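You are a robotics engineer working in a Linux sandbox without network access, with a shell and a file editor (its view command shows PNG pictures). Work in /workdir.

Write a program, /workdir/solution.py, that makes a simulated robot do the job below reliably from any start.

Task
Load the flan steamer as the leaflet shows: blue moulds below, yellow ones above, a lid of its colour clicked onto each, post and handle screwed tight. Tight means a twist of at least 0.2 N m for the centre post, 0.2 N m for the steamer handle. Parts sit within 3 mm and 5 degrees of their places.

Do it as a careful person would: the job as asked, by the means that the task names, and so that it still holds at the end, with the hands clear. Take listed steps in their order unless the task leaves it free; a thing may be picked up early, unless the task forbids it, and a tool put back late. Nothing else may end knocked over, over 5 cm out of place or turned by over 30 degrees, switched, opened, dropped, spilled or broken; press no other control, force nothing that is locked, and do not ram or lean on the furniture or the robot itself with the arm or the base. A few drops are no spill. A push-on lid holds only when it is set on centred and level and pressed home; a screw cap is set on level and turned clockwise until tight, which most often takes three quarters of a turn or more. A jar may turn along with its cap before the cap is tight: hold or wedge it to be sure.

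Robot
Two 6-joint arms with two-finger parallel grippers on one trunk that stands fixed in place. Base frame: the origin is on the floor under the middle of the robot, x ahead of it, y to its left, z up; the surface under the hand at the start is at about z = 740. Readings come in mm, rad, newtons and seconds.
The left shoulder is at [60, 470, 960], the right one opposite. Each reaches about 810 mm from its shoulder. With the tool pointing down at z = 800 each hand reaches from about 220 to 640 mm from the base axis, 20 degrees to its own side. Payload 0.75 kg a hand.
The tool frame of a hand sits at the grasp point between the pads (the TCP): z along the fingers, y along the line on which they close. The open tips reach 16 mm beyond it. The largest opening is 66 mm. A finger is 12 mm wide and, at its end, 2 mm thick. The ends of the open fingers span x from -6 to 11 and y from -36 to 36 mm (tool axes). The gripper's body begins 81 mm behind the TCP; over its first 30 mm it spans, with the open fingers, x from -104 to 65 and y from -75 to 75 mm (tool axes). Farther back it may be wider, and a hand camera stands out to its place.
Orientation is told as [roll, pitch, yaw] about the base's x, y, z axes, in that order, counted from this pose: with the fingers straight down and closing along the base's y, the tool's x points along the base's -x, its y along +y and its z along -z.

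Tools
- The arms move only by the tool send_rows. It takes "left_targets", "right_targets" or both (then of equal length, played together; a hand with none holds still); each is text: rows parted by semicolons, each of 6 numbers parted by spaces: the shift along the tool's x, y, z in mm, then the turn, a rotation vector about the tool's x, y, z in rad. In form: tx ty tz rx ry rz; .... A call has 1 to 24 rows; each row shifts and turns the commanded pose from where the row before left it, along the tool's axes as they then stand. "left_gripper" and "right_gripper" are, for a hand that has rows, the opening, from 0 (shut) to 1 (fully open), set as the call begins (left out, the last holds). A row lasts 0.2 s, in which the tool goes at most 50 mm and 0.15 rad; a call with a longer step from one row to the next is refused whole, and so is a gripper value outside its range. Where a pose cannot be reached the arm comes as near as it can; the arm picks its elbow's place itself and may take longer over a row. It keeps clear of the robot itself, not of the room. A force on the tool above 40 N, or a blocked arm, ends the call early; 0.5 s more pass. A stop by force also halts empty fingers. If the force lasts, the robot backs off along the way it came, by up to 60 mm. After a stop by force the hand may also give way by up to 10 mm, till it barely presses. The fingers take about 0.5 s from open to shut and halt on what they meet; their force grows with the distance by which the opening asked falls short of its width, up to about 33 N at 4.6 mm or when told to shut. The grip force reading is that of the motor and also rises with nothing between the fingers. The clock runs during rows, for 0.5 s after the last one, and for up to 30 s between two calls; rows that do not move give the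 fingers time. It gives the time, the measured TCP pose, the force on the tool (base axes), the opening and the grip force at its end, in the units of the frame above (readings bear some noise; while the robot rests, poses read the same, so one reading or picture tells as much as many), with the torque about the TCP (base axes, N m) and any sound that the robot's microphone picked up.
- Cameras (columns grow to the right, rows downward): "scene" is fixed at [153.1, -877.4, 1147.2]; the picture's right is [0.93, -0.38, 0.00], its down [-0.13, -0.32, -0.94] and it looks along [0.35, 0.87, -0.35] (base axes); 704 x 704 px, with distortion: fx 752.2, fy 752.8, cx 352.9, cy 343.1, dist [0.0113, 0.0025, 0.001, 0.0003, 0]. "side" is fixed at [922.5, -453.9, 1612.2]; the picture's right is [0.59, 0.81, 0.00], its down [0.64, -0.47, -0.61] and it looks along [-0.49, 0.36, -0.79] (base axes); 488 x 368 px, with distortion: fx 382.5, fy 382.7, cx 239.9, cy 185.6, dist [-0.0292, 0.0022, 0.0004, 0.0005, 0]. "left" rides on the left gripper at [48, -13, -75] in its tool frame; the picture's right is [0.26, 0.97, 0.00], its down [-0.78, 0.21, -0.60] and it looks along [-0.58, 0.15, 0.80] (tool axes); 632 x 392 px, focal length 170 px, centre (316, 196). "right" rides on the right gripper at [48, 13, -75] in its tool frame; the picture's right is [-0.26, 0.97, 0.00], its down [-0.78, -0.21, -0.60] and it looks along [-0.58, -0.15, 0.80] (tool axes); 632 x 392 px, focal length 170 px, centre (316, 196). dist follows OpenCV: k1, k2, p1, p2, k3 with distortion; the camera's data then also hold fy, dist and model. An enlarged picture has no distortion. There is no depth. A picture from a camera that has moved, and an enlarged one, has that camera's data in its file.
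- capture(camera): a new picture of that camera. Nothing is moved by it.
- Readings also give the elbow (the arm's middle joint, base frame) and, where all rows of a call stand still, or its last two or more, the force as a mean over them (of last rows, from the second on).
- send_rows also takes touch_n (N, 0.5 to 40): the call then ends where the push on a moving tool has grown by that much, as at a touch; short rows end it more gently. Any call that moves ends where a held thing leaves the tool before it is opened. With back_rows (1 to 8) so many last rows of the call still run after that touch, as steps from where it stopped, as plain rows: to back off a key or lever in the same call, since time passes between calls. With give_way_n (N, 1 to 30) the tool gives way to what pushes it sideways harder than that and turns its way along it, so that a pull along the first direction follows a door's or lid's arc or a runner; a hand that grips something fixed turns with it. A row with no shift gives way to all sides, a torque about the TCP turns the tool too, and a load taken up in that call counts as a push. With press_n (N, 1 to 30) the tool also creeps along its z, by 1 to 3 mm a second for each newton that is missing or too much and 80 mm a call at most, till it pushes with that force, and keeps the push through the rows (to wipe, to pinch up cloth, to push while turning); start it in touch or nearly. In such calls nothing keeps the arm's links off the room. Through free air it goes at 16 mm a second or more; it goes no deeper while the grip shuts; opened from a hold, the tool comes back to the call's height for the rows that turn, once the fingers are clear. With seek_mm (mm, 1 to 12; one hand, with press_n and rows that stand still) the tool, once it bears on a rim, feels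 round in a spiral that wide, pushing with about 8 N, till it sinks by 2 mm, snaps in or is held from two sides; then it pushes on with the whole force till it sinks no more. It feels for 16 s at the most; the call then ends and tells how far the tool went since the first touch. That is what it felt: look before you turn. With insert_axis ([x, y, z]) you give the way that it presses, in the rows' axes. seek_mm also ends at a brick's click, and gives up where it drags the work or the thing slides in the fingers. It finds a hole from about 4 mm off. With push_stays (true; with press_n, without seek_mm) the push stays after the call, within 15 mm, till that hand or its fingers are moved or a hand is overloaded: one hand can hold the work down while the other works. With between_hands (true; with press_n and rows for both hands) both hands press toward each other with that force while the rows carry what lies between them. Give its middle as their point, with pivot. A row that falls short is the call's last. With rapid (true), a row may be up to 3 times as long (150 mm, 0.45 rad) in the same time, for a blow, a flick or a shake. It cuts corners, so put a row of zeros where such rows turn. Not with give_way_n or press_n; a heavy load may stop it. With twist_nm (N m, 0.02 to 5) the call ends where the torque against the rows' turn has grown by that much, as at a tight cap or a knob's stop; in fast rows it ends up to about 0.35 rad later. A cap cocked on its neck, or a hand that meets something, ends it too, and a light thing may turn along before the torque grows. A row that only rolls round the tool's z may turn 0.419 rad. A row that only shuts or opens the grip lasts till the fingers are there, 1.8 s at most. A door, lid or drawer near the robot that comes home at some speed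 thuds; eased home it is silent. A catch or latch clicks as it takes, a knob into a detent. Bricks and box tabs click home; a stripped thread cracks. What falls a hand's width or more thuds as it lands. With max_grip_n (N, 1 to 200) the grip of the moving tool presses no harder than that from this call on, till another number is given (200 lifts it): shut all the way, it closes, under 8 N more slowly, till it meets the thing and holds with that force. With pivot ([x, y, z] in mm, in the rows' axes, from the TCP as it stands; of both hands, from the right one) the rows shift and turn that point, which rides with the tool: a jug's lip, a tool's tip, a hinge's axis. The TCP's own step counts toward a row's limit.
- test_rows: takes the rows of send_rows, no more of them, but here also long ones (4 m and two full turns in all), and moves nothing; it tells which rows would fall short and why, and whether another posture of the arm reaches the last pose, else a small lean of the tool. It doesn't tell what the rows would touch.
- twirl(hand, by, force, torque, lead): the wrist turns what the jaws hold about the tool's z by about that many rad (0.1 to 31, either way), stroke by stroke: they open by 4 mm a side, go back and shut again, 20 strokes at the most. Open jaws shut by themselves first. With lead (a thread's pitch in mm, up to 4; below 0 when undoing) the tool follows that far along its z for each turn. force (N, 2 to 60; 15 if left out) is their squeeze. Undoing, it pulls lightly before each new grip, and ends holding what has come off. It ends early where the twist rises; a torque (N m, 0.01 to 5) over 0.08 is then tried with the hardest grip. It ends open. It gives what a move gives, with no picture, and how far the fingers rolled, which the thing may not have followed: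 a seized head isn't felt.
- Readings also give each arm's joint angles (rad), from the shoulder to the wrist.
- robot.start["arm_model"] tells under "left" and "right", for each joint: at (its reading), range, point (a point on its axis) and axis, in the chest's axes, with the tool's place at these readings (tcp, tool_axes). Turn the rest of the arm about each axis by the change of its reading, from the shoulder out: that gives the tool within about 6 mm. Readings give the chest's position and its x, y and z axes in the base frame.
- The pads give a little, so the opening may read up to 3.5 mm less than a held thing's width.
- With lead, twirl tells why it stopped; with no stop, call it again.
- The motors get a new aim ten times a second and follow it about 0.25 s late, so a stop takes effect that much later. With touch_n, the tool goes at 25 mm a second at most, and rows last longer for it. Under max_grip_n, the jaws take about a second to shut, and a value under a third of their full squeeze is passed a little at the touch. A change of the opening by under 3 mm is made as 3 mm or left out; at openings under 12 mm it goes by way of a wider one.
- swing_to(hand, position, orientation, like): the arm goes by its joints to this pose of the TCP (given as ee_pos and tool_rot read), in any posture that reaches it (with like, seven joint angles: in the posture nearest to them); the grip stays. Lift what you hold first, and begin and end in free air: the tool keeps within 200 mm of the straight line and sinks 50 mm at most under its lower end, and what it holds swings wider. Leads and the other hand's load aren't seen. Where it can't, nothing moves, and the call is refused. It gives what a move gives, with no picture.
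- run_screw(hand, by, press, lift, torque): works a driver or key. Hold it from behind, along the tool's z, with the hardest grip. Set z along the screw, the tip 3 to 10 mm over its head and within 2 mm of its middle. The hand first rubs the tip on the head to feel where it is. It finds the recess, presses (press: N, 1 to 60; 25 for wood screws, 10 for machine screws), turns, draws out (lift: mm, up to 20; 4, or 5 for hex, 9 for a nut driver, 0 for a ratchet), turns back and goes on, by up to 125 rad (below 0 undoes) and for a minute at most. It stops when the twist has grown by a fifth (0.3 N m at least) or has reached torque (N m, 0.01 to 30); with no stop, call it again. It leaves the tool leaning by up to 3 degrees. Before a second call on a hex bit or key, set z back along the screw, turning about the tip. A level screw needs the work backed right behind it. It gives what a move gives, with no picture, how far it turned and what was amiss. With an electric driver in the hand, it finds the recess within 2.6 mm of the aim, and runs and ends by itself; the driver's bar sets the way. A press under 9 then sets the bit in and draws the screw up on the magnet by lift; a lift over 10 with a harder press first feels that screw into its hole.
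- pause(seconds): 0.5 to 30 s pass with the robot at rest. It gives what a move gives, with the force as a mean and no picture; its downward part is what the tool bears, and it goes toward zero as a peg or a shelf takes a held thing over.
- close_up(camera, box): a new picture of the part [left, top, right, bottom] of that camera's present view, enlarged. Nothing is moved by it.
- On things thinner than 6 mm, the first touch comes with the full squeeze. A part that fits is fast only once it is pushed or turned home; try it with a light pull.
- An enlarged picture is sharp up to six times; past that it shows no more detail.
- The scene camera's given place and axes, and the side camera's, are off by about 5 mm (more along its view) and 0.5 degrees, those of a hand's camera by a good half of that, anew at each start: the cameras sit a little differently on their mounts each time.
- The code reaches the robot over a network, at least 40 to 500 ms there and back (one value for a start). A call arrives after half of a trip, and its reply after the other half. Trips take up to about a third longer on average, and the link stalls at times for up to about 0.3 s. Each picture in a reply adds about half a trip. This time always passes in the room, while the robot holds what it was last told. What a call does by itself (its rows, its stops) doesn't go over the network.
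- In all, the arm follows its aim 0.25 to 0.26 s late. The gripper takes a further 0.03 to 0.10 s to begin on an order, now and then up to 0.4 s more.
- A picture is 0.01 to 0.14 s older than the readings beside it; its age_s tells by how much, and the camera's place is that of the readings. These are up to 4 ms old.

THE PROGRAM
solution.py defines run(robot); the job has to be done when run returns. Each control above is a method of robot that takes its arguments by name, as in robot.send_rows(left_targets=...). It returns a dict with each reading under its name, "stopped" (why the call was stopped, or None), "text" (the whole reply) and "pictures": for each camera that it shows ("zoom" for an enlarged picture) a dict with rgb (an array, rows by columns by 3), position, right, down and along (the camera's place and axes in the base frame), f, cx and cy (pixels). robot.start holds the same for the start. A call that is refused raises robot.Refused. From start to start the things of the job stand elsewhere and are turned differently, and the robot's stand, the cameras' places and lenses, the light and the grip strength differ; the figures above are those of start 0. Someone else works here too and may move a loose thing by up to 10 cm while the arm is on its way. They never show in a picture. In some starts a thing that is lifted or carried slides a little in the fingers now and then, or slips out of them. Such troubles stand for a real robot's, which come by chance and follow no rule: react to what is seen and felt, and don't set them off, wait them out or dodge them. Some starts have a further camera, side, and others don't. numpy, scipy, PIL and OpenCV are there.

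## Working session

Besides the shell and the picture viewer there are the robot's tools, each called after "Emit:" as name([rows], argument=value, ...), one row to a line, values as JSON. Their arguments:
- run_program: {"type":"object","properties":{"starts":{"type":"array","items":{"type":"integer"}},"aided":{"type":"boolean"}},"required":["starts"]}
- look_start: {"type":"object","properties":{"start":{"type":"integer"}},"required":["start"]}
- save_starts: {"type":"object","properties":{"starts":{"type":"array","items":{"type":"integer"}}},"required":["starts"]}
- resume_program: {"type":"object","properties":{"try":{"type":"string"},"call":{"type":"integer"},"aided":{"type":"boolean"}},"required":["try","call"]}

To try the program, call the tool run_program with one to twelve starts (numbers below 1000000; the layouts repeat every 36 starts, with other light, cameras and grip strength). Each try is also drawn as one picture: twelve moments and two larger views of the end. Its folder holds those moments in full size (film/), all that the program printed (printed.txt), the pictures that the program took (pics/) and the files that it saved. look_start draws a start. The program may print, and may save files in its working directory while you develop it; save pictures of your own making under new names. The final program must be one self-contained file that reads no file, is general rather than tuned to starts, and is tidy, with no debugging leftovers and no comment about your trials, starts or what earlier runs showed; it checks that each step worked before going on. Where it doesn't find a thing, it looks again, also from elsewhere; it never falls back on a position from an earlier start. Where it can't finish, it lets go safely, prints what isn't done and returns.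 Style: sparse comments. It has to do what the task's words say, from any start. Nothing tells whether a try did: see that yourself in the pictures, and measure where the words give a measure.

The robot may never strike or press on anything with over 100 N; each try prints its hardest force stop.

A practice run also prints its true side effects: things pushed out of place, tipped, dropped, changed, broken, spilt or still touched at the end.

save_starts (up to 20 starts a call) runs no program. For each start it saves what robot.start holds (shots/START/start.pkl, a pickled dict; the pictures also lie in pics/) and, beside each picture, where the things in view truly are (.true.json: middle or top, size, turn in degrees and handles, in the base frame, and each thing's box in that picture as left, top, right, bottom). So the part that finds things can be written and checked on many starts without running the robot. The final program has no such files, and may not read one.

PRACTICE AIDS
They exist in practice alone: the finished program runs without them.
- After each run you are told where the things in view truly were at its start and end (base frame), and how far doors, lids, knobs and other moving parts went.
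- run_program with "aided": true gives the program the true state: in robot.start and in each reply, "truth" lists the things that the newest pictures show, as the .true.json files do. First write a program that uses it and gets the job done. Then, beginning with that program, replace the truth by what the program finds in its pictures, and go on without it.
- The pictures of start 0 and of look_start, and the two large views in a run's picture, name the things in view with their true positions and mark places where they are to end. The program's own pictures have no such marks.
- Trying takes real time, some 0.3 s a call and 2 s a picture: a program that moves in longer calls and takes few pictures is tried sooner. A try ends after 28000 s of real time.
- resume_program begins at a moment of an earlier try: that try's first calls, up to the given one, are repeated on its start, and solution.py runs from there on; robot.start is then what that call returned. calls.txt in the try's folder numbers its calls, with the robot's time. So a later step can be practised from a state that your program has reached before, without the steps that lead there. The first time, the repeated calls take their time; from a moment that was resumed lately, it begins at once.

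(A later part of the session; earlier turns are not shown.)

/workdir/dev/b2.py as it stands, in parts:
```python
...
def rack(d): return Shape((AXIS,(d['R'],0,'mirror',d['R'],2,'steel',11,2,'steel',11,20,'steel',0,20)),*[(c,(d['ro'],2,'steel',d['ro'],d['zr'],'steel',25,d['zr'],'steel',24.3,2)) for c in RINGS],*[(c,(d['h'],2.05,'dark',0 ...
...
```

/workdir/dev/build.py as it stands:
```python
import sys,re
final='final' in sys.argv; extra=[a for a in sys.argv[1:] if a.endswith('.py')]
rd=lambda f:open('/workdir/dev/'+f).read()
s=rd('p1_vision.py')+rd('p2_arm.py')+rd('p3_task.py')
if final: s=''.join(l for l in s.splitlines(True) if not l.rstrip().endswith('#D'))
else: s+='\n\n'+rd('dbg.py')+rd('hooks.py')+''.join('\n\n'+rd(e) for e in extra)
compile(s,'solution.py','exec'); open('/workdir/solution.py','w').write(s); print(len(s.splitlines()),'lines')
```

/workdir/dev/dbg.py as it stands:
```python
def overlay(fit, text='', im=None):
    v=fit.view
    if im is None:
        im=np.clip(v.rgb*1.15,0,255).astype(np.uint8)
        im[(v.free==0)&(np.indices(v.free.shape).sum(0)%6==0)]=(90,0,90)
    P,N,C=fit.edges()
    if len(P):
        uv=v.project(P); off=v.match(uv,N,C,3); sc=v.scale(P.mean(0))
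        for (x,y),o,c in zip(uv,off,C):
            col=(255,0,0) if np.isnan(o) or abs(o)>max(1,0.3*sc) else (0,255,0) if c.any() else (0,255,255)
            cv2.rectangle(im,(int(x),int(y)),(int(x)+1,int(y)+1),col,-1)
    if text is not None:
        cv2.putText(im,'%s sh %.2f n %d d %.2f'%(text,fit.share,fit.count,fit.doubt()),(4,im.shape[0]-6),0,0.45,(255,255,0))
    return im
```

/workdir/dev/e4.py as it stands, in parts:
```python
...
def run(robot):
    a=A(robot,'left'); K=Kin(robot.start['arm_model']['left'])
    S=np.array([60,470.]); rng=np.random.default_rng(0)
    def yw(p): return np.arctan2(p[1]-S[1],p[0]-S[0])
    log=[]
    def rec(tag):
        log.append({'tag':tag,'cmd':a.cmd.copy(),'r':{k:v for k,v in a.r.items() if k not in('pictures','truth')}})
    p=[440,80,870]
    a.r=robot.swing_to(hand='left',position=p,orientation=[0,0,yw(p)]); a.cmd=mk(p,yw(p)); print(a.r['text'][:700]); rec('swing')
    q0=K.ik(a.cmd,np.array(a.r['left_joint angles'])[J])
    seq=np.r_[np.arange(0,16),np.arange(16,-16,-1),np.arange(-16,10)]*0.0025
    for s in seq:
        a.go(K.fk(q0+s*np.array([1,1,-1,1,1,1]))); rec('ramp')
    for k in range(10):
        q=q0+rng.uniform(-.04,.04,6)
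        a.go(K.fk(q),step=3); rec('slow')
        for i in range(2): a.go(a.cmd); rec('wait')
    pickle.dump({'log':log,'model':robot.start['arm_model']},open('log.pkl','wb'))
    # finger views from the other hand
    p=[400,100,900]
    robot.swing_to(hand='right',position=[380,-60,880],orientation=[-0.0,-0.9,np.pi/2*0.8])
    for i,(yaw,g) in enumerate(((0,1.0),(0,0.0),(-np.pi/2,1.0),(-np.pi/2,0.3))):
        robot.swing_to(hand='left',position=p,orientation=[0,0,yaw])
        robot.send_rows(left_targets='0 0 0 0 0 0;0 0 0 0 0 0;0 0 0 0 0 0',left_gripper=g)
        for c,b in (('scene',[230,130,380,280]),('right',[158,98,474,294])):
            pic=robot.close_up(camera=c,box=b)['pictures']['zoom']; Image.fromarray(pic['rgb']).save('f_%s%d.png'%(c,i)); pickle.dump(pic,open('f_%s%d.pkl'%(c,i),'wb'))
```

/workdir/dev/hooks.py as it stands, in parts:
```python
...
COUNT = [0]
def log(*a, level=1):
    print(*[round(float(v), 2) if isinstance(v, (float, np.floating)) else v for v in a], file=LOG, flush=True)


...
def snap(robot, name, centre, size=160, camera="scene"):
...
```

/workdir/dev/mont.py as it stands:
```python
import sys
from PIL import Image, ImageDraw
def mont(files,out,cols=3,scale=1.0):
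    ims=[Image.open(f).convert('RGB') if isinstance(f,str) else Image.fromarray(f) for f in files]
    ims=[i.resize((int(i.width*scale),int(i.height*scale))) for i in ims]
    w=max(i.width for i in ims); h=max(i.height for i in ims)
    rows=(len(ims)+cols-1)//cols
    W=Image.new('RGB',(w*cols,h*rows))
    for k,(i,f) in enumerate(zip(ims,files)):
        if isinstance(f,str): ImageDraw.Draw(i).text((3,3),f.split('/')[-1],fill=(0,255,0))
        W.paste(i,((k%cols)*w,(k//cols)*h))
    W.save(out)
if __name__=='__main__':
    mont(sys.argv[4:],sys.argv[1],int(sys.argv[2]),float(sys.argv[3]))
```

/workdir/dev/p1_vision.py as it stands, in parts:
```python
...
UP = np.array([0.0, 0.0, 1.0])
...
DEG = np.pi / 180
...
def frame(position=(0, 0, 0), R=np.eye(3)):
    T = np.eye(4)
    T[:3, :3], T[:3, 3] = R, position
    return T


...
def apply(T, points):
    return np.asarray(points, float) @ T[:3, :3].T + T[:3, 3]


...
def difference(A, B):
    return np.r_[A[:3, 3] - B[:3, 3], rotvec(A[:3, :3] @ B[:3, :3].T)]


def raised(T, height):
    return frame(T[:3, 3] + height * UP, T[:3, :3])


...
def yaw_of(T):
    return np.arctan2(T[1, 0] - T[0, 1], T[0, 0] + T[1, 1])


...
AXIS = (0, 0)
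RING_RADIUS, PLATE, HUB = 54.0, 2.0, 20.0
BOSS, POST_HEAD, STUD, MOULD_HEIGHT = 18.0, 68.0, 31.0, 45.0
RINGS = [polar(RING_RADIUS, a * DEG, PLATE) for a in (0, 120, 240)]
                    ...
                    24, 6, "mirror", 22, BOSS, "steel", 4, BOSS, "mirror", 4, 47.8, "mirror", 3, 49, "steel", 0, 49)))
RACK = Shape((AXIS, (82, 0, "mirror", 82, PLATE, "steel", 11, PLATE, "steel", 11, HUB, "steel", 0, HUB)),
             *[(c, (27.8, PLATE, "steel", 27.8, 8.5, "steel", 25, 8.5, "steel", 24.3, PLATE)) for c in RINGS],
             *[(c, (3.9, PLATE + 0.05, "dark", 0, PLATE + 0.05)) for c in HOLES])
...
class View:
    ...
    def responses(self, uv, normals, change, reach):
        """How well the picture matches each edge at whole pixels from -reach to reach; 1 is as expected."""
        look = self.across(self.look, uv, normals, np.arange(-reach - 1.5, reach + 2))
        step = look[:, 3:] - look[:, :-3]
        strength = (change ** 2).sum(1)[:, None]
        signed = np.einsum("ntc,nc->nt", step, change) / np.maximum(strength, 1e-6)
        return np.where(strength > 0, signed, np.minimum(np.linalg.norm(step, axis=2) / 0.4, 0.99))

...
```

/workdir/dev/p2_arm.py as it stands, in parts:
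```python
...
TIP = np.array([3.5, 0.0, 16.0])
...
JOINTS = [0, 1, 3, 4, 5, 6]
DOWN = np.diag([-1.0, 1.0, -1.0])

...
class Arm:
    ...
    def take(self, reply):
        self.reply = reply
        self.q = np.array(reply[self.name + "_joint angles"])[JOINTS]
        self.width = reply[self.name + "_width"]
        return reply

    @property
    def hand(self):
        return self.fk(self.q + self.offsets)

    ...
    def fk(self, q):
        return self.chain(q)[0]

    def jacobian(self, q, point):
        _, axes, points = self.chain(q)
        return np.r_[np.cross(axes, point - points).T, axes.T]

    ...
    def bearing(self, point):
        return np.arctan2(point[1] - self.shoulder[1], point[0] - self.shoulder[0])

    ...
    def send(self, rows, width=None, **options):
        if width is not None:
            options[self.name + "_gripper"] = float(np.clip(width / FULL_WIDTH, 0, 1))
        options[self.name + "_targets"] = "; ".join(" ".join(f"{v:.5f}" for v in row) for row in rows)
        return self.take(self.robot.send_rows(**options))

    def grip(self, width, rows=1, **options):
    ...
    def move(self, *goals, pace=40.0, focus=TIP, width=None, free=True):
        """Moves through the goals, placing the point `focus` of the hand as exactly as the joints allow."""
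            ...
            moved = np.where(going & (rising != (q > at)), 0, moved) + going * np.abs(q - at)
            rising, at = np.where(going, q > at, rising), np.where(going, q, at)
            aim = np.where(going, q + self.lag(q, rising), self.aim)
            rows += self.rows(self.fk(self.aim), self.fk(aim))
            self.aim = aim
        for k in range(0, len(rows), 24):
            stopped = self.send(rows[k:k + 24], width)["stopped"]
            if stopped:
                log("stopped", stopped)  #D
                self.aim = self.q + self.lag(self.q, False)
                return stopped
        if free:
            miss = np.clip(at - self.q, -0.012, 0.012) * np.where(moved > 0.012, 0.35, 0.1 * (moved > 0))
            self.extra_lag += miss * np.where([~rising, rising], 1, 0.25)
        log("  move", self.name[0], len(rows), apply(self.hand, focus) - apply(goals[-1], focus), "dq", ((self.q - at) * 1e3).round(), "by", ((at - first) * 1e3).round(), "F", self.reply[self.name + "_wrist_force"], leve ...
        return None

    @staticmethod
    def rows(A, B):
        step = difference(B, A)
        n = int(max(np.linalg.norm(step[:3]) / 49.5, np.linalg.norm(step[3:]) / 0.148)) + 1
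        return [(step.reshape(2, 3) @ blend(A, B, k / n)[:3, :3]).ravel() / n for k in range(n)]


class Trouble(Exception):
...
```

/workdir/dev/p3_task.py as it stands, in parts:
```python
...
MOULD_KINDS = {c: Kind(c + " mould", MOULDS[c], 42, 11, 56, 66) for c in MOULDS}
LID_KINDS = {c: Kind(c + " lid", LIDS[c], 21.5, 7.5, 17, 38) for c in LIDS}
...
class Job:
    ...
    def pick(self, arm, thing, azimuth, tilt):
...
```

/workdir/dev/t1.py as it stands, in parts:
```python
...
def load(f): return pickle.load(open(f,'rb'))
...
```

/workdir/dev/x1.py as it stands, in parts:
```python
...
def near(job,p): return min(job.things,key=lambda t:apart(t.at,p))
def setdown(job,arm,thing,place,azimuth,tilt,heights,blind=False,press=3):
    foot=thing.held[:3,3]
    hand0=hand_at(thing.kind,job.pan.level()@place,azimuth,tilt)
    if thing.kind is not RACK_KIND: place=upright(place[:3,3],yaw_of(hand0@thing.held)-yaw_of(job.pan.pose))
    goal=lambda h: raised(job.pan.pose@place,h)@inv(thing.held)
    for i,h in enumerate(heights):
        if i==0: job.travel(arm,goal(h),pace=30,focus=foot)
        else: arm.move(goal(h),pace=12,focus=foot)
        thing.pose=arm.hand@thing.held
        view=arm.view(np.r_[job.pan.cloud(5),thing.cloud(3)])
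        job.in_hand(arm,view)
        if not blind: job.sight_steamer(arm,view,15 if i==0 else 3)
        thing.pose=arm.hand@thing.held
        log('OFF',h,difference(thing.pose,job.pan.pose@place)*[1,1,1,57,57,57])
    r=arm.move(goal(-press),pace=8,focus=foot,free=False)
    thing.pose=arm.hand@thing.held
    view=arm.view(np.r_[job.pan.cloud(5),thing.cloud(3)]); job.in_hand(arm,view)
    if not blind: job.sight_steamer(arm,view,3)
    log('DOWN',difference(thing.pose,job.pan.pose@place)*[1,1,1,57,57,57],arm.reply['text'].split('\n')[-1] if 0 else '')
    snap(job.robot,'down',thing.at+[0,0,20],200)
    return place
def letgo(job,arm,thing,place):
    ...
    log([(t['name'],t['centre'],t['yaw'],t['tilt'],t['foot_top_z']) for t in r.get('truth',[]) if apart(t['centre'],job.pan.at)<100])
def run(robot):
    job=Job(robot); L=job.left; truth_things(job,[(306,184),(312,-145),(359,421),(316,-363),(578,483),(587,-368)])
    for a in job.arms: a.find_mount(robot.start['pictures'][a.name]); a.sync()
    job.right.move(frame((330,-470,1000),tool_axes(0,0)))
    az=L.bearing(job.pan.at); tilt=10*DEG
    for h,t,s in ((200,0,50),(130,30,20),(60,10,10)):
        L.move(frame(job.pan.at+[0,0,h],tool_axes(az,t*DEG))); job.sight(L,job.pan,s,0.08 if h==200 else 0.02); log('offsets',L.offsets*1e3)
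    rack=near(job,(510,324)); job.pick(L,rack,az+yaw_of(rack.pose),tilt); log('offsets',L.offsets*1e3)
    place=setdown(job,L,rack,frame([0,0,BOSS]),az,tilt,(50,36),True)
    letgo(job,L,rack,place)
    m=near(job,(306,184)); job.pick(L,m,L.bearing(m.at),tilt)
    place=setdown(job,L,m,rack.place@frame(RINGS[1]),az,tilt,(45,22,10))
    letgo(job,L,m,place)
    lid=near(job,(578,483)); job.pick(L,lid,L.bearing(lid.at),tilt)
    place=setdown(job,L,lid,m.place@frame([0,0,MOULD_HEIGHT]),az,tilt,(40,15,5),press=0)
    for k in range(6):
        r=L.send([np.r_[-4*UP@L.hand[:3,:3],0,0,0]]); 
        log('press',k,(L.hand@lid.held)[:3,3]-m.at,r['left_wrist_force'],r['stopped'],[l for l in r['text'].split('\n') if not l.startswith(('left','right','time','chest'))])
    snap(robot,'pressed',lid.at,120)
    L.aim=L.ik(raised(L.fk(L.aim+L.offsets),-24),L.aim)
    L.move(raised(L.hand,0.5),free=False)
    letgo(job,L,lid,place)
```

View /tmp/a.png

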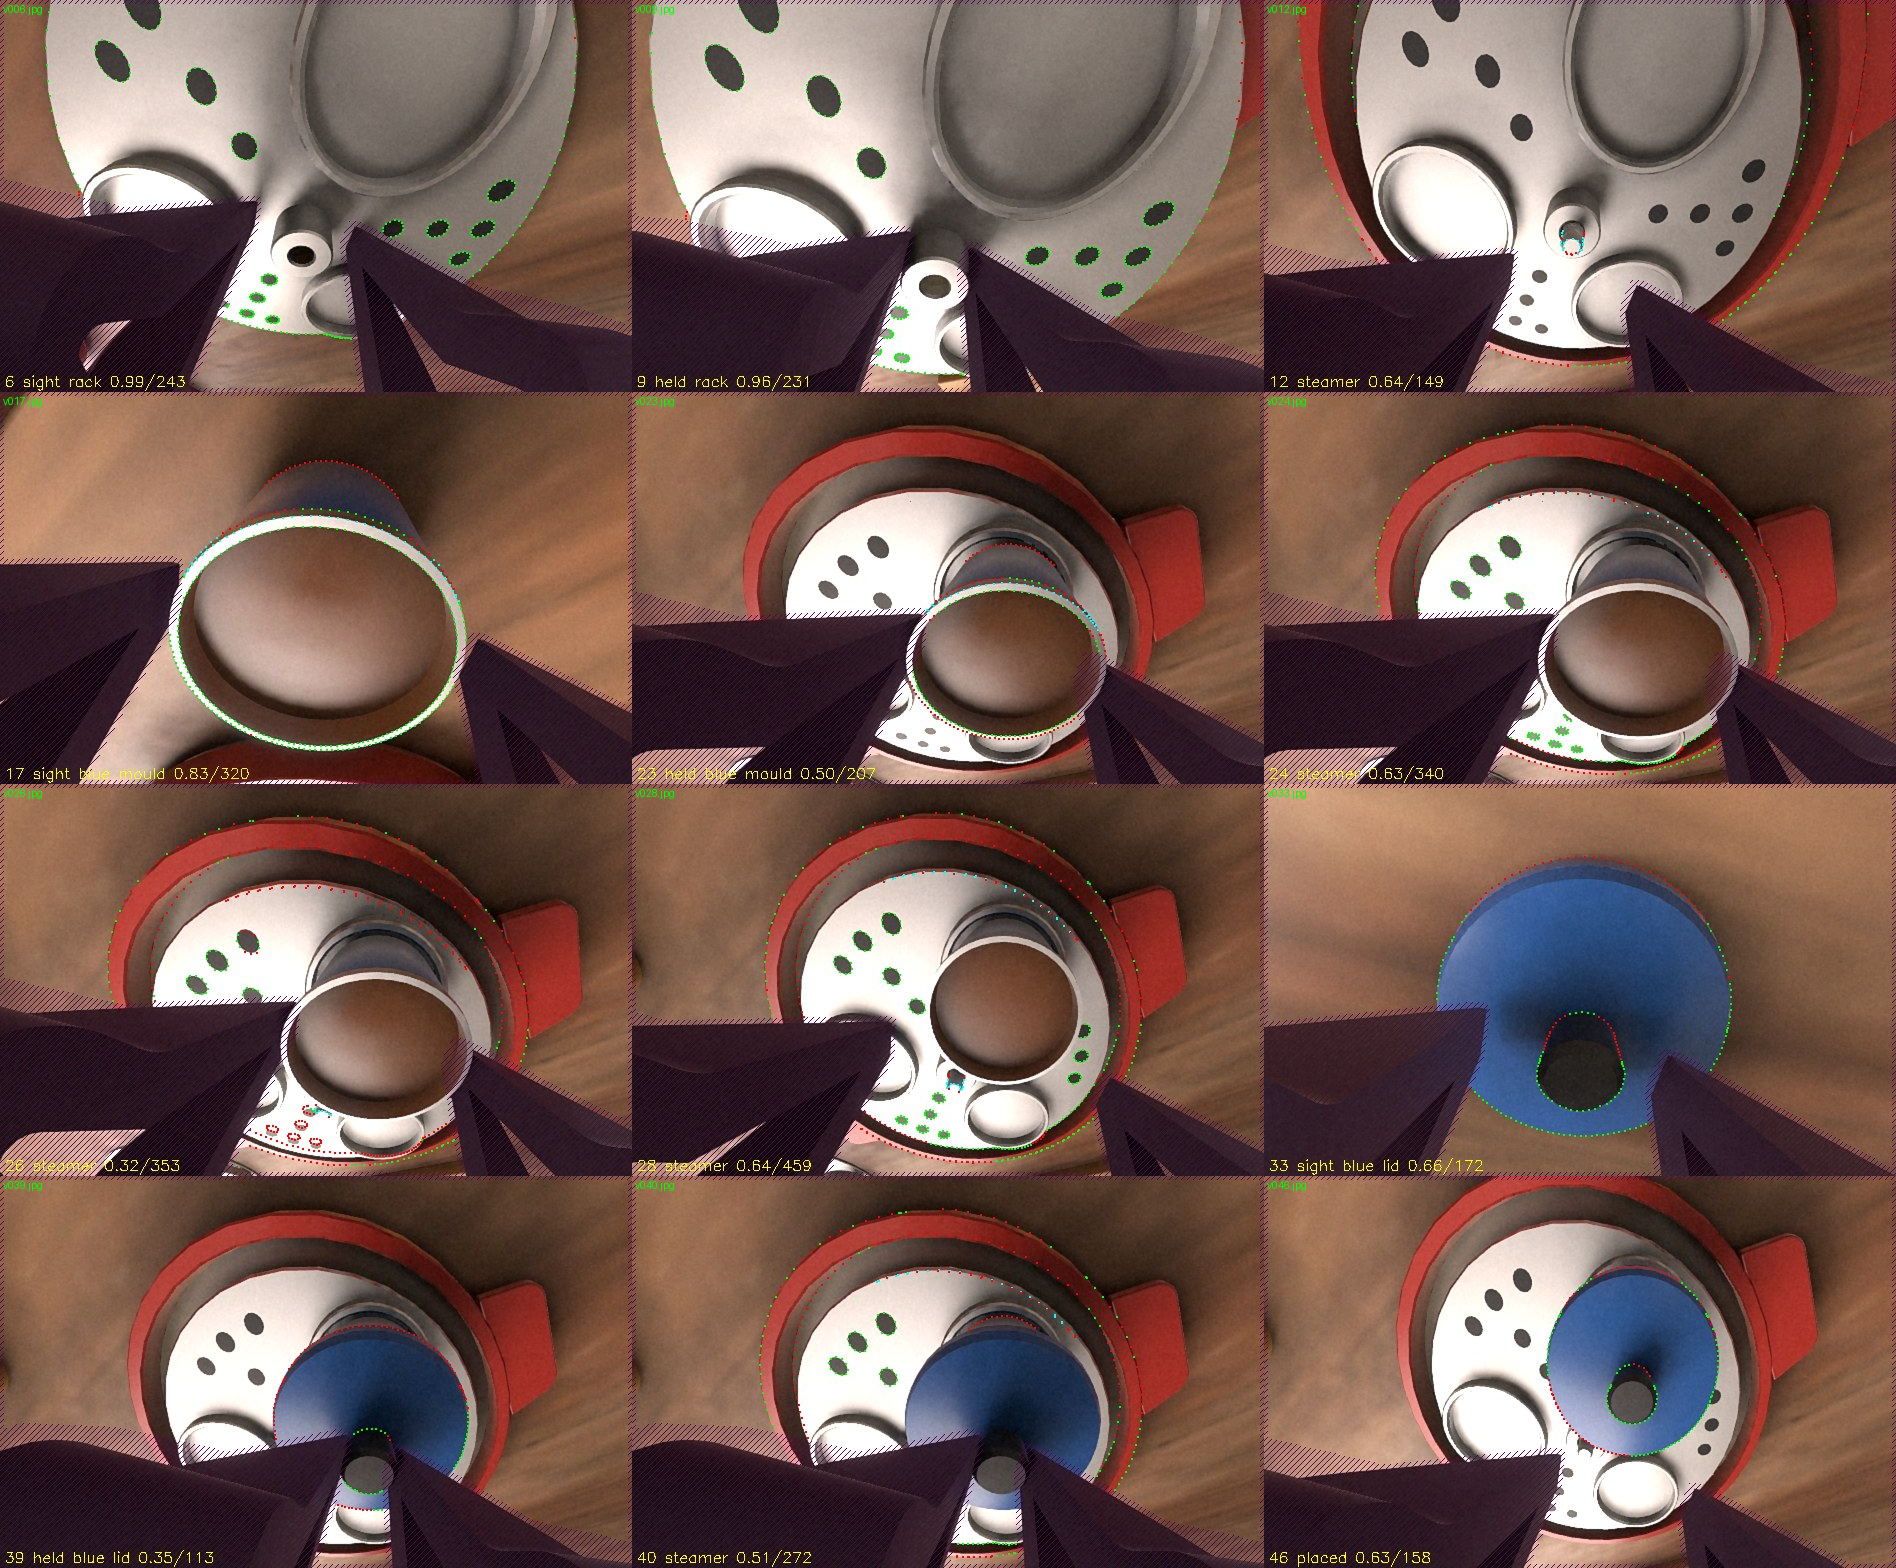

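```bash
cd /workdir/dev; python - <<'EOF'
s=open('p1_vision.py').read()
s=s.replace("RING_RADIUS, PLATE, HUB = 54.0, 2.0, 20.0","RING_RADIUS, PLATE, HUB = 54.0, 3.0, 20.0").replace('27.8, 8.5, "steel", 25, 8.5,','27.8, 9.5, "steel", 25, 9.5,').replace('(82, 0, "mirror", 82, PLATE,','(82, 0.8, "mirror", 82, PLATE,')
s=s.replace('''        return np.where(strength > 0, signed, np.minimum(np.linalg.norm(step, axis=2) / 0.4, 0.99))''','''        plain = np.linalg.norm(step, axis=2)
        return np.where(strength > 0, signed + 0.5 * np.tanh(plain / 0.5) * (signed > -0.1), np.tanh(plain / 0.4))''')
open('p1_vision.py','w').write(s)
s=open('p2_arm.py').read()
s=s.replace('''        self.width = reply[self.name + "_width"]
''','''        self.width = reply[self.name + "_width"]
        record(self, reply)  #D
''')
open('p2_arm.py','w').write(s)
EOF
cat >> hooks.py <<'EOF'


RECORDS = []


def record(arm, r):
    extra = [l for l in r["text"].split("\n") if not l.startswith(("left_", "right_", "time", "chest", "left joints", "right joints", "truth"))]
    if extra and hasattr(arm, "aim"):
        log("  TEXT", r["time"], extra, [k for k in r if not k.startswith(("left", "right", "time", "chest")) and k not in ("text", "stopped", "pictures", "truth")])
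    if hasattr(arm, "aim"):
        RECORDS.append((arm.name, r["time"], arm.q, arm.aim.copy(), arm.jacobian(arm.q, arm.fk(arm.q)[:3, 3]), r[arm.name + "_wrist_force"], r[arm.name + "_ft_torque"]))
        pickle.dump(RECORDS, open("records.pkl", "wb"))
EOF
python - <<'EOF'
s=open('/workdir/dev/x1.py').read()
a=s.index("    for k in range(6):")
s=s[:a]+'''    for k in range(10):
        aim=L.aim+np.array([0,12,6,0,1,0])*1e-3; rows=L.rows(L.fk(L.aim),L.fk(aim)); L.aim=aim
        r=L.send(rows)
        log('press',k,(L.hand@lid.held)[:3,3]-m.at,r['left_wrist_force'],r['left_ft_torque'],r['stopped'])
        if r['left_wrist_force'][2]>30: break
    snap(robot,'pressed',lid.at,120)
    L.move(raised(L.hand,2),free=False)
    L.move(raised(L.hand,4),free=False)
    snap(robot,'lifted',lid.at,120)
    L.move(raised(L.hand,-6),free=False)
    letgo(job,L,lid,place)
'''
open('/workdir/dev/x1.py','w').write(s)
EOF
python build.py x1.py
```

```text
864 lines
```

Emit:
run_program(starts=[0], aided=true)

```text
start 0: the program ran to its end; ended at 69 s after 86 calls; force stops 0; side effects: none; picture: runs/010_start0/film.png
truly, at the start (base frame, mm): steamer pan middle [440.0, 80.0, 764.0], turned -90.0 degrees; flan rack middle [510.0, 324.0, 750.0], turned -89.0 degrees; flan mould middle [306.0, 184.0, 762.0], turned -89.0 degrees; flan mould middle [312.0, -145.0, 762.0], turned -89.0 degrees; flan mould middle [359.0, 421.0, 762.0], turned -58.0 degrees; flan rack middle [512.0, -170.0, 750.0], turned -5.0 degrees; flan mould middle [301.0, -53.0, 762.0], turned -88.0 degrees; flan mould middle [301.0, 326.0, 762.0], turned -92.0 degrees; flan mould middle [300.0, -240.0, 762.0], turned -73.0 degrees; flan lid middle [316.0, -363.0, 752.0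], turned 139.0 degrees; flan lid middle [578.0, 483.0, 752.0], turned -174.0 degrees; flan lid middle [587.0, -368.0, 752.0], turned -104.0 degrees; centre post middle [626.0, 94.0, 803.0], turned -98.0 degrees; flan lid middle [342.0, 598.0, 752.0], turned -42.0 degrees; flan lid middle [460.0, -343.0, 752.0], turned -107.0 degrees; flan lid middle [462.0, 497.0, 752.0], turned -25.0 degrees
truly, at the end (base frame, mm): steamer pan middle [442.0, 82.0, 764.0], turned -90.0 degrees; flan rack middle [486.0, 230.0, 765.0], turned -96.0 degrees; flan mould middle [418.0, 128.0, 768.0], turned -87.0 degrees; flan mould middle [312.0, -145.0, 762.0], turned -89.0 degrees; flan mould middle [359.0, 421.0, 762.0], turned -58.0 degrees; flan rack middle [512.0, -170.0, 750.0], turned -5.0 degrees; flan mould middle [301.0, -53.0, 762.0], turned -88.0 degrees; flan mould middle [301.0, 326.0, 762.0], turned -92.0 degrees; flan mould middle [300.0, -240.0, 762.0], turned -73.0 degrees; flan lid middle [316.0, -363.0, 752.0], turned 139.0 degrees; flan lid middle [411.0, 134.0, 801.0], turned 136.0 degrees; flan lid middle [587.0, -368.0, 752.0], turned -104.0 degrees; centre post middle [626.0, 94.0, 803.0], turned -98.0 degrees; flan lid middle [342.0, 598.0, 752.0], turned -42.0 degrees; flan lid middle [460.0, -343.0, 752.0], turned -107.0 degrees; flan lid middle [462.0, 497.0, 752.0], turned -25.0 degrees
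```

```bash
cd /workdir/runs/010_start0; grep -E "TEXT|press|DOWN|PLACED|OFF|v0" log.txt | cut -c1-200 | tail -52; python ../../dev/mont.py /tmp/b.png 4 0.65 $(ls s0*.jpg | tail -4)
python - <<'EOF'
import pickle,numpy as np
np.set_printoptions(linewidth=200,suppress=True,precision=3)
R=[r for r in pickle.load(open('records.pkl','rb')) if r[0]=='left']
lag=np.array([r[3]-r[2] for r in R]); tau=np.array([-(r[4][:3].T@r[5]/1000+r[4][3:].T@r[6]) for r in R])
for j in range(6):
    A=np.c_[lag[:,j],np.ones(len(R))]; c=np.linalg.lstsq(A,tau[:,j],rcond=None)[0]; print(j,c,np.std(tau[:,j]-A@c),np.std(tau[:,j]))
print(np.c_[lag*1e3,tau][-14:])
EOF
```

```text
OFF 36 [-9.5  2.3 21.3  1.   1.8 -0. ]
  v010 held rack | [433.8  78.  756.2] lean 1.9 yaw 0.8 sh 0.01 n 149
DOWN [-13.9  -9.4  -3.3  -0.    0.8  -0.6] 
  v012 steamer | [449.8  94.  740. ] lean 0.0 yaw 0.4 sh 0.75 n 171
  v013 placed | [450.6  89.5 757.1] lean 0.3 yaw 0.4 sh 0.04 n 219
PLACED [ 0.9 -4.4 -0.9 -0.3 -0.   0. ]
  v015 sight blue mould | [312.7 193.3 740.1] lean 0.1 yaw 1.0 sh 0.91 n 246
  v016 sight blue mould | [312.6 193.4 740.8] lean 0.1 yaw 1.0 sh 0.96 n 346
  v017 sight blue mould | [312.4 193.4 740.9] lean 0.1 yaw 0.9 sh 0.97 n 315
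  v018 held blue mould | [311.1 193.7 762.6] lean 0.8 yaw 0.9 sh 0.86 n 264
  v019 held blue mould | [418.7 138.5 798.4] lean 1.1 yaw 5.3 sh 0.82 n 231
  v020 steamer | [449.   93.8 740.6] lean 0.6 yaw 0.7 sh 0.40 n 312
OFF 45 [-4.6  2.4 38.5  0.6  0.9  0.1]
  v021 held blue mould | [419.4 137.  776.7] lean 0.8 yaw 5.3 sh 0.78 n 213
  v022 steamer | [449.6  93.2 741.3] lean 0.2 yaw -0.6 sh 0.37 n 340
OFF 22 [-3.9  0.9 16.8  0.3  0.8  0.1]
  v023 held blue mould | [421.4 137.3 765.2] lean 0.7 yaw 5.6 sh 0.79 n 203
  v024 steamer | [449.2  93.9 740.2] lean 0.4 yaw 0.6 sh 0.35 n 334
OFF 10 [-1.9  1.2  5.3  0.2  0.7  0.4]
  v025 held blue mould | [422.3 137.5 753.2] lean 0.4 yaw 5.7 sh 0.75 n 195
  v026 steamer | [449.1  93.  740. ] lean 1.1 yaw 0.5 sh 0.31 n 352
DOWN [-1.   1.4 -6.7  0.   0.4  0.5] 
  v028 steamer | [449.1  93.9 739.7] lean 0.3 yaw 0.3 sh 0.37 n 458
  v029 placed | [421.7 138.8 757.7] lean 0.3 yaw 5.2 sh 0.16 n 164
PLACED [-1.6  2.7 -2.2 -0.1 -0.3  0. ]
  v031 sight blue lid | [575.5 496.8 738.6] lean 0.1 yaw -84.0 sh 0.88 n 155
  v032 sight blue lid | [576.2 497.1 740.1] lean 0.2 yaw -84.0 sh 0.93 n 191
  v033 sight blue lid | [576.5 497.3 739.8] lean 0.3 yaw -84.0 sh 0.89 n 176
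  v034 held blue lid | [578.7 503.3 766.5] lean 0.3 yaw -83.5 sh 0.99 n 127
  v035 held blue lid | [416.  134.2 839.3] lean 1.6 yaw -130.1 sh 0.93 n 120
  v036 steamer | [450.8  93.6 740.7] lean 0.4 yaw 0.6 sh 0.46 n 334
OFF 40 [-6.6 -4.1 35.6 -1.3  1.   0.2]
  v037 held blue lid | [420.3 137.7 815.1] lean 0.9 yaw -131.1 sh 0.85 n 121
  v038 steamer | [449.9  93.3 739.4] lean 1.3 yaw 0.7 sh 0.43 n 265
OFF 15 [-2.4 -0.4 11.4  0.3  0.6 -0.7]
  v039 held blue lid | [420.2 137.8 805.6] lean 1.0 yaw -130.3 sh 0.93 n 120
  v040 steamer | [450.   93.3 740.9] lean 0.4 yaw 0.7 sh 0.42 n 248
OFF 5 [-2.5 -0.3  1.9  0.2  0.7  0.1]
  v041 held blue lid | [420.4 138.4 800.4] lean 0.8 yaw -130.1 sh 0.90 n 115
  v042 steamer | [450.2  93.4 741.1] lean 0.5 yaw 0.6 sh 0.39 n 238
DOWN [-2.3  0.3 -3.2 -0.2  0.5  0.2] 
press 0 [-4.8  2.8 34.3] [0.3, -1.2, 3.3] [-0.03, -0.06, -0.01] None
press 1 [-5.3  3.4 33.3] [0.4, -1.7, 6.7] [0.11, -0.12, -0.1] None
press 2 [-7.5  5.3 29.9] [-2.1, 1.3, 12.8] [-0.02, -0.17, 0.02] None
press 3 [-6.9  5.6 29.9] [-0.9, 0.4, 17.7] [0.03, -0.08, 0.03] None
press 4 [-7.   5.5 29.9] [0.6, -0.9, 21.7] [0.06, -0.07, 0.01] None
press 5 [-7.   5.5 28.5] [0.3, -1.1, 25.2] [0.14, 0.01, -0.05] None
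press 6 [-7.3  6.  25.7] [-0.1, 1.9, 28.4] [-0.11, -0.2, -0.07] None
press 7 [-7.3  6.  25.7] [0.4, 0.2, 35.4] [-0.01, -0.26, -0.07] None
  v046 steamer | [450.4  93.6 740.1] lean 0.2 yaw 0.7 sh 0.42 n 380
  v047 placed | [419.9 141.4 799.4] lean 0.7 yaw -130.4 sh 0.06 n 174
PLACED [-2.7  3.3 -4.3 -0.6  0.4 -0. ]
0 [11.509 -0.217] 0.673945120805067 0.7427006635911114
1 [102.132   3.503] 3.449691729257066 4.427135019959059
2 [23.406  1.532] 2.6514486577536314 2.787264899632413
3 [ 2.435 -0.057] 0.18163310133662341 0.184850269311627
4 [-1.223 -0.011] 0.8419657380495007 0.8423697259529961
5 [-0.103  0.014] 0.046928665821846904 0.04703316741071404
[[ -8.    -22.433 -19.96   -7.998  -5.356  -0.381  -0.355   1.167   1.259  -0.087   0.399   0.023]
 [ -8.    -22.433 -19.96   -5.998  -1.356  -4.381  -0.332   1.813   1.371  -0.106   0.367   0.016]
 [ -8.    -12.433 -13.96   -5.998  -2.356  -4.381  -0.563   3.473   2.423  -0.006   0.497   0.125]
 [ -8.     -4.433 -12.96   -5.998  -2.356  -4.381  -0.229   6.001   2.811  -0.074   0.027   0.001]
 [ -6.      7.567  -6.96   -7.998  -0.356  -2.381  -0.131   8.486   4.621  -0.121   0.366  -0.017]
 [ -6.     19.567  -0.96   -8.998   0.644  -2.381  -0.105  10.673   6.43   -0.129   0.846   0.004]
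 [ -6.     28.567   5.04   -8.998   3.644  -2.381  -0.335  12.245   7.242  -0.167   0.807   0.059]
 [ -6.     35.567   9.04   -7.998   9.644  -2.381   0.562  13.775   7.555   0.087   0.764   0.087]
 [ -6.     47.567  15.04   -7.998  10.644  -2.381   0.134  17.358  10.021  -0.008   1.235   0.102]
 [ -6.    -50.132 -12.229  -7.998  -4.356  -0.381  -0.399  -0.391   0.832  -0.174   0.748   0.016]
 [ -6.    -52.564 -10.962  -3.998  -8.356  -0.381   0.299  -0.18    2.184   0.116   1.502   0.052]
 [ -5.     -5.36  -18.083  -5.998  -9.985  -0.381  -0.153   5.56    1.458  -0.032  -0.888  -0.036]
 [ -8.     -7.36  -18.083  -7.998  -2.985  -4.381  -0.404   5.36    2.326  -0.04   -0.225   0.039]
 [ -6.    -50.609 -27.601  -3.998  -7.314  -4.381  -0.344  -1.381  -0.679  -0.117   0.074   0.026]]
```

View /tmp/b.png

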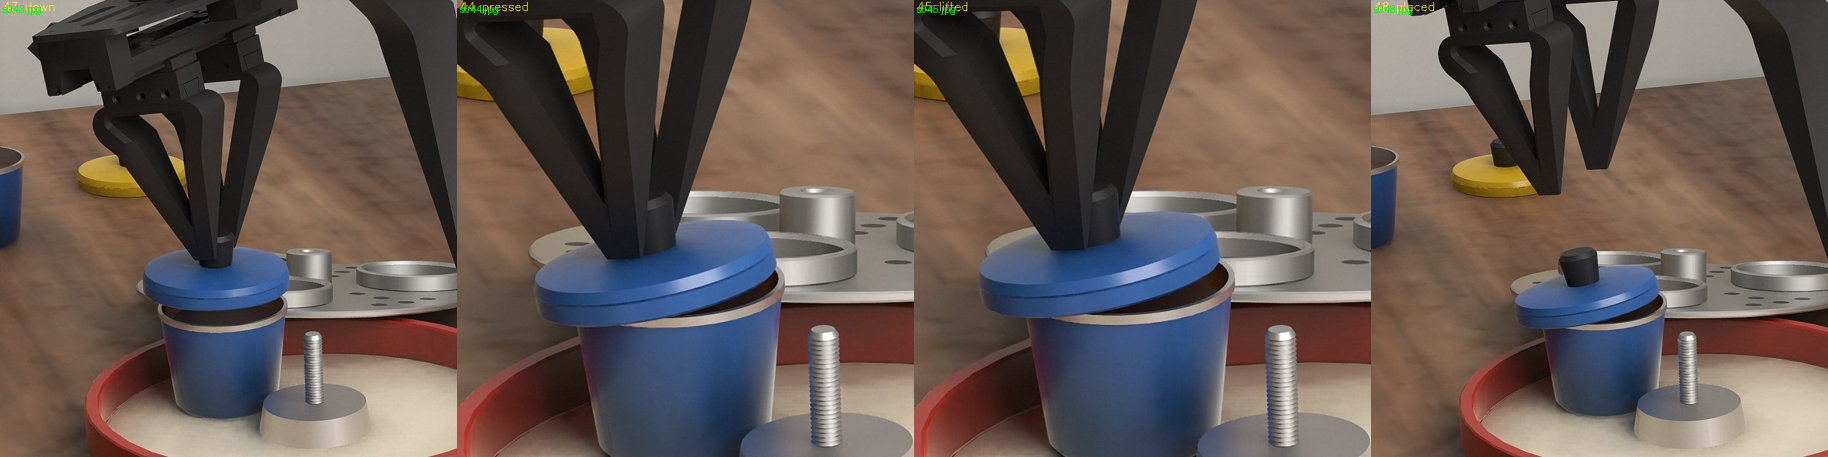

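```bash
cd /workdir/runs/010_start0; sed -n 12,36p log.txt | cut -c1-330; grep -c TEXT log.txt; sed -n 18,26p calls.txt
```

```text
offsets [  0.    2.2   0.3 -61.5  -3.1  10.2]
  move l 7 [-2.6  2.7  1.4] dq [-2. -9. 10. -5.  3.  7.] by [-493. -227.  321.  118.  -74. -552.] F [7.0, -2.0, -2.2]
  v004 sight rack | [512.1 336.8 739.9] lean 0.3 yaw 1.1 sh 0.93 n 231
  move l 3 [-0.1  0.8 -0.9] dq [-0.  1.  3. -3. -4. -2.] by [-30.  81.  11.  31. -91. -64.] F [0.0, -1.2, 2.2]
  v005 sight rack | [512.7 337.1 740.8] lean 0.2 yaw 1.1 sh 0.93 n 255
pick off [-0.5  0.8 -1.7  0.2 -0.  -0.2]
  move l 2 [ 1.   0.  -1.6] dq [ 0.  4. -1.  1. -8. -2.] by [  0.  55.   1.  13. -55.   0.] F [-1.1, -0.4, 3.3]
  v006 sight rack | [513.3 337.3 741. ] lean 0.2 yaw 1.1 sh 0.97 n 239
pick off [ 0.5  0.1 -2.  -0.1  0.   0.7]
gripped 21.1 32.9
  move l 2 [ 0.5  0.7 -3.2] dq [-2. 10. -7.  1.  2. -1.] by [  0. -55.  -2. -10.  57.   0.] F [-1.6, 0.7, -5.9]
  v007 held rack | [513.2 338.  762. ] lean 0.2 yaw 0.2 sh 0.97 n 212
   slid [ 0.5 -0.4  0.5 -0.  -0.2  0.2] w 21.1
offsets [  0.    2.8   0.4 -65.3  -3.8  13.5]
  TEXT 19.8 ['stopped in row 7 (left hand): the held thing left the tool; the commanded pose is now the measured one'] ['stopped in row 7 (left hand)']
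stopped stopped in row 7 (left hand): the held thing left the tool; the commanded pose is now the measured one
  v008 held rack | [465.7 178.1 800.2] lean 2.7 yaw -0.9 sh 0.09 n 149
   slid [ 3.  -2.  -2.   2.1  2.1  0.4] w 0.0
OFF 50 [21.4 85.  39.8 -0.2 -0.2 -0.5]
  move l 8 [ -9.5   2.3 -14.7] dq [ 6. 21. 12.  9.  2.  1.] by [ 163.  122. -216.  -40.   94.  198.] F [-6.3, 6.9, 1.4]
  v009 held rack | [438.7  97.7 781. ] lean 0.9 yaw -0.2 sh 0.07 n 183
   slid [ 2.   2.4 -1.1 -0.  -2.7  0.6] w 0.0
OFF 36 [-9.5  2.3 21.3  1.   1.8 -0. ]
  move l 4 [-13.9  -9.4  -0.3] dq [30. -3.  7.  2.  7.  9.] by [ -9.  48.   2.   0. -86.   0.] F [-3.8, -2.1, 16.0]
  v010 held rack | [433.8  78.  756.2] lean 1.9 yaw 0.8 sh 0.01 n 149
1
18 17.2 s close_up
19 19.8 s send_rows
20 19.8 s close_up
21 22.2 s send_rows
22 22.3 s close_up
23 23.8 s send_rows
24 23.9 s close_up
25 24.1 s close_up
26 25.3 s send_rows
```

```bash
cd /workdir/dev; python - <<'EOF'
s=open('p2_arm.py').read()
s=s.replace('''                log("stopped", stopped)  #D
                self.aim = self.q + self.lag(self.q, False)
''','')
s=s.replace('''        return self.take(self.robot.send_rows(**options))
''','''        reply = self.take(self.robot.send_rows(**options))
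        if reply["stopped"]:
            self.aim = self.q.copy()
        return reply
''')
s=s.replace('''DOWN = np.diag''','''STIFFNESS = np.array([43, 250, 227, 10, 37, 10]) * 1e3
DOWN = np.diag''')
s=s.replace('''    @staticmethod
    def rows(A, B):
        step = difference(B, A)
        n = int(max(np.linalg.norm(step[:3]) / 49.5, np.linalg.norm(step[3:]) / 0.148)) + 1
''','''    def push(self, force, focus=TIP, rows=3):
        """Bears on what the point `focus` of the hand touches with this force, by the joints' own springiness."""
        torque = force @ self.jacobian(self.q + self.offsets, apply(self.hand, focus))[:3]
        rising, falling = self.lag(self.q, True), self.lag(self.q, False)
        share = 0.5 + 0.5 * np.tanh(torque / STIFFNESS / 0.02)
        aim = self.q + share * rising + (1 - share) * falling + torque / STIFFNESS
        rows, self.aim = self.rows(self.fk(self.aim), self.fk(aim), rows), aim
        return self.send(rows)

    @staticmethod
    def rows(A, B, least=1):
        step = difference(B, A)
        n = max(int(max(np.linalg.norm(step[:3]) / 49.5, np.linalg.norm(step[3:]) / 0.148)) + 1, least)
''')
open('p2_arm.py','w').write(s)
s=open('x1.py').read()
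a=s.index("    rack=near(job,(510,324))")
s=s[:a]+'''    rack=near(job,(510,324)); job.pick(L,rack,az+yaw_of(rack.pose),tilt); log('offsets',L.offsets*1e3)
    place=setdown(job,L,rack,frame([0,0,BOSS]),az,tilt,(36,),True)
    letgo(job,L,rack,place); mark(job,'rack')
    m=near(job,(306,184)); job.pick(L,m,L.bearing(m.at),tilt)
    place=setdown(job,L,m,rack.place@frame(RINGS[1]),az,tilt,(30,10),press=1)
    letgo(job,L,m,place); mark(job,'mould')
    lid=near(job,(578,483)); job.pick(L,lid,L.bearing(lid.at),tilt)
    place=setdown(job,L,lid,m.place@frame([0,0,MOULD_HEIGHT]),az,tilt,(20,5),press=5); mark(job,'lid down')
    for f in (5,10,15,20,25,30):
        r=L.push(-f*UP,apply(lid.held,20*UP),2)
        log('press',f,(L.hand@lid.held)[:3,3]-m.at,r['left_wrist_force'],r['left_ft_torque'],r['stopped'])
    snap(robot,'pressed',lid.at,120)
    L.push(0*UP); L.move(raised(L.hand,6),free=False)
    snap(robot,'lifted',lid.at,120)
    L.move(raised(L.hand,-6),free=False)
    letgo(job,L,lid,place); mark(job,'lid')
    post=near(job,(626,94)); job.pick(L,post,L.bearing(post.at),32*DEG)
    place=setdown(job,L,post,frame([0,0,BOSS+HUB]),az,32*DEG,(35,16),press=1); mark(job,'post down')
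    letgo(job,L,post,place); mark(job,'post')
'''
s=s.replace("def run(robot):\n","def run(robot):\n    robot=Counted(robot)\n").replace("(330,-470,1000)","(330,-560,1000)")
s=s.replace("    r=arm.move(goal(-press)","    if arm.width<5: raise Trouble('dropped')\n    r=arm.move(goal(-press)")
open('x1.py','w').write(s)
EOF
cat >> hooks.py <<'EOF'


class Counted:
    def __init__(self, robot, calls=0):
        self.inner, self.start, self.Refused, self.calls, self.spent = robot, robot.start, robot.Refused, calls, {}

    def __getattr__(self, name):
        def call(**kw):
            t = time.time()
            r = getattr(self.inner, name)(**kw)
            self.calls += 1
            s = self.spent.setdefault(name, [0, 0]); s[0] += 1; s[1] += round(time.time() - t, 2)
            return r
        return call


def plain(x, seen):
    """Object graph -> picklable data that names its classes."""
    if isinstance(x, Kind):
        return ("kind", x.name)
    if isinstance(x, Shape):
        return ("shape", [k.name for k in ALL_KINDS() if k.shape is x][0])
    if isinstance(x, Counted):
        return ("robot",)
    if type(x).__name__ in ("Job", "Arm", "Thing"):
        if id(x) not in seen:
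            seen[id(x)] = None
            seen[id(x)] = (type(x).__name__, {k: plain(v, seen) for k, v in vars(x).items() if k != "reply"})
        return ("obj", id(x))
    if isinstance(x, (list, tuple)):
        return ("seq", [plain(v, seen) for v in x])
    if isinstance(x, dict):
        return ("dict", [(plain(k, seen), plain(v, seen)) for k, v in x.items()])
    return ("val", x)


def ALL_KINDS():
    return [v for v in globals().values() if isinstance(v, Kind)] + [*MOULD_KINDS.values(), *LID_KINDS.values()]


def mark(job, name):
    seen = {}
    root = plain(job, seen)
    start = dict(job.robot.start); start["pictures"] = {k: dict(v, rgb=v["rgb"].shape) for k, v in start["pictures"].items()}
    pickle.dump((root, seen, start, job.robot.calls, COUNT[0]), open("state%d.pkl" % job.robot.calls, "wb"))
    log("MARK", name, "call", job.robot.calls, "t", job.left.reply["time"] if job.left.reply["time"] > job.right.reply["time"] else job.right.reply["time"], {k: (v[0], round(v[1])) for k, v in job.robot.spent.items()})


def restore(robot):
    import base64, zlib
    root, seen, start, calls, COUNT[0] = pickle.loads(zlib.decompress(base64.b64decode(STATE)))
    start["pictures"] = {k: dict(v, rgb=np.zeros(v["rgb"], np.uint8)) for k, v in start["pictures"].items()}
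    robot = Counted(robot, calls); robot.start = start
    made = {i: object.__new__(globals()[c]) for i, (c, _) in seen.items()}
    def build(x):
        t = x[0]
        if t in ("kind", "shape"):
            k = [k for k in ALL_KINDS() if k.name == x[1]][0]
            return k if t == "kind" else k.shape
        return robot if t == "robot" else made[x[1]] if t == "obj" else [build(v) for v in x[1]] if t == "seq" else {build(k): build(v) for k, v in x[1]} if t == "dict" else x[1]
    for i, (c, d) in seen.items():
        vars(made[i]).update({k: build(v) for k, v in d.items()})
    job = build(root)
    r = robot.pause(seconds=0.5)
    for a in job.arms:
        a.take(r)
    return job
EOF
python - <<'EOF'
s=open('/workdir/dev/build.py').read()
s=s.replace("compile(s,","""for a in sys.argv[1:]:
    if a.endswith('.pkl'):
        import base64,zlib; s+='\\nSTATE = %r\\n'%base64.b64encode(zlib.compress(open(a,'rb').read()))
compile(s,""")
open('/workdir/dev/build.py','w').write(s)
EOF
python build.py x1.py
```

```text
944 lines
```

Emit:
run_program(starts=[0], aided=true)

```text
start 0: the program ran to its end; ended at 82 s after 98 calls; force stops 0; side effects: none; picture: runs/011_start0/film.png
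truly, at the start (base frame, mm): steamer pan middle [440.0, 80.0, 764.0], turned -90.0 degrees; flan rack middle [510.0, 324.0, 750.0], turned -89.0 degrees; flan mould middle [306.0, 184.0, 762.0], turned -89.0 degrees; flan mould middle [312.0, -145.0, 762.0], turned -89.0 degrees; flan mould middle [359.0, 421.0, 762.0], turned -58.0 degrees; flan rack middle [512.0, -170.0, 750.0], turned -5.0 degrees; flan mould middle [301.0, -53.0, 762.0], turned -88.0 degrees; flan mould middle [301.0, 326.0, 762.0], turned -92.0 degrees; flan mould middle [300.0, -240.0, 762.0], turned -73.0 degrees; flan lid middle [316.0, -363.0, 752.0], turned 139.0 degrees; flan lid middle [578.0, 483.0, 752.0], turned -174.0 degrees; flan lid middle [587.0, -368.0, 752.0], turned -104.0 degrees; centre post middle [626.0, 94.0, 803.0], turned -98.0 degrees; flan lid middle [342.0, 598.0, 752.0], turned -42.0 degrees; flan lid middle [460.0, -343.0, 752.0], turned -107.0 degrees; flan lid middle [462.0, 497.0, 752.0], turned -25.0 degrees
truly, at the end (base frame, mm): steamer pan middle [444.0, 76.0, 764.0], turned -90.0 degrees; flan rack middle [459.0, 63.0, 791.0], turned -99.0 degrees; flan mould middle [406.0, 124.0, 771.0], turned -122.0 degrees; flan mould middle [312.0, -145.0, 762.0], turned -89.0 degrees; flan mould middle [359.0, 421.0, 762.0], turned -58.0 degrees; flan rack middle [512.0, -170.0, 750.0], turned -5.0 degrees; flan mould middle [301.0, -53.0, 762.0], turned -88.0 degrees; flan mould middle [301.0, 326.0, 762.0], turned -92.0 degrees; flan mould middle [300.0, -240.0, 762.0], turned -73.0 degrees; flan lid middle [316.0, -363.0, 752.0], turned 139.0 degrees; flan lid middle [446.0, 105.0, 820.0], turned 148.0 degrees; flan lid middle [587.0, -368.0, 752.0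], turned -104.0 degrees; centre post middle [403.0, 36.0, 814.0], turned 67.0 degrees; flan lid middle [342.0, 598.0, 752.0], turned -42.0 degrees; flan lid middle [460.0, -343.0, 752.0], turned -107.0 degrees; flan lid middle [462.0, 497.0, 752.0], turned -25.0 degrees
```

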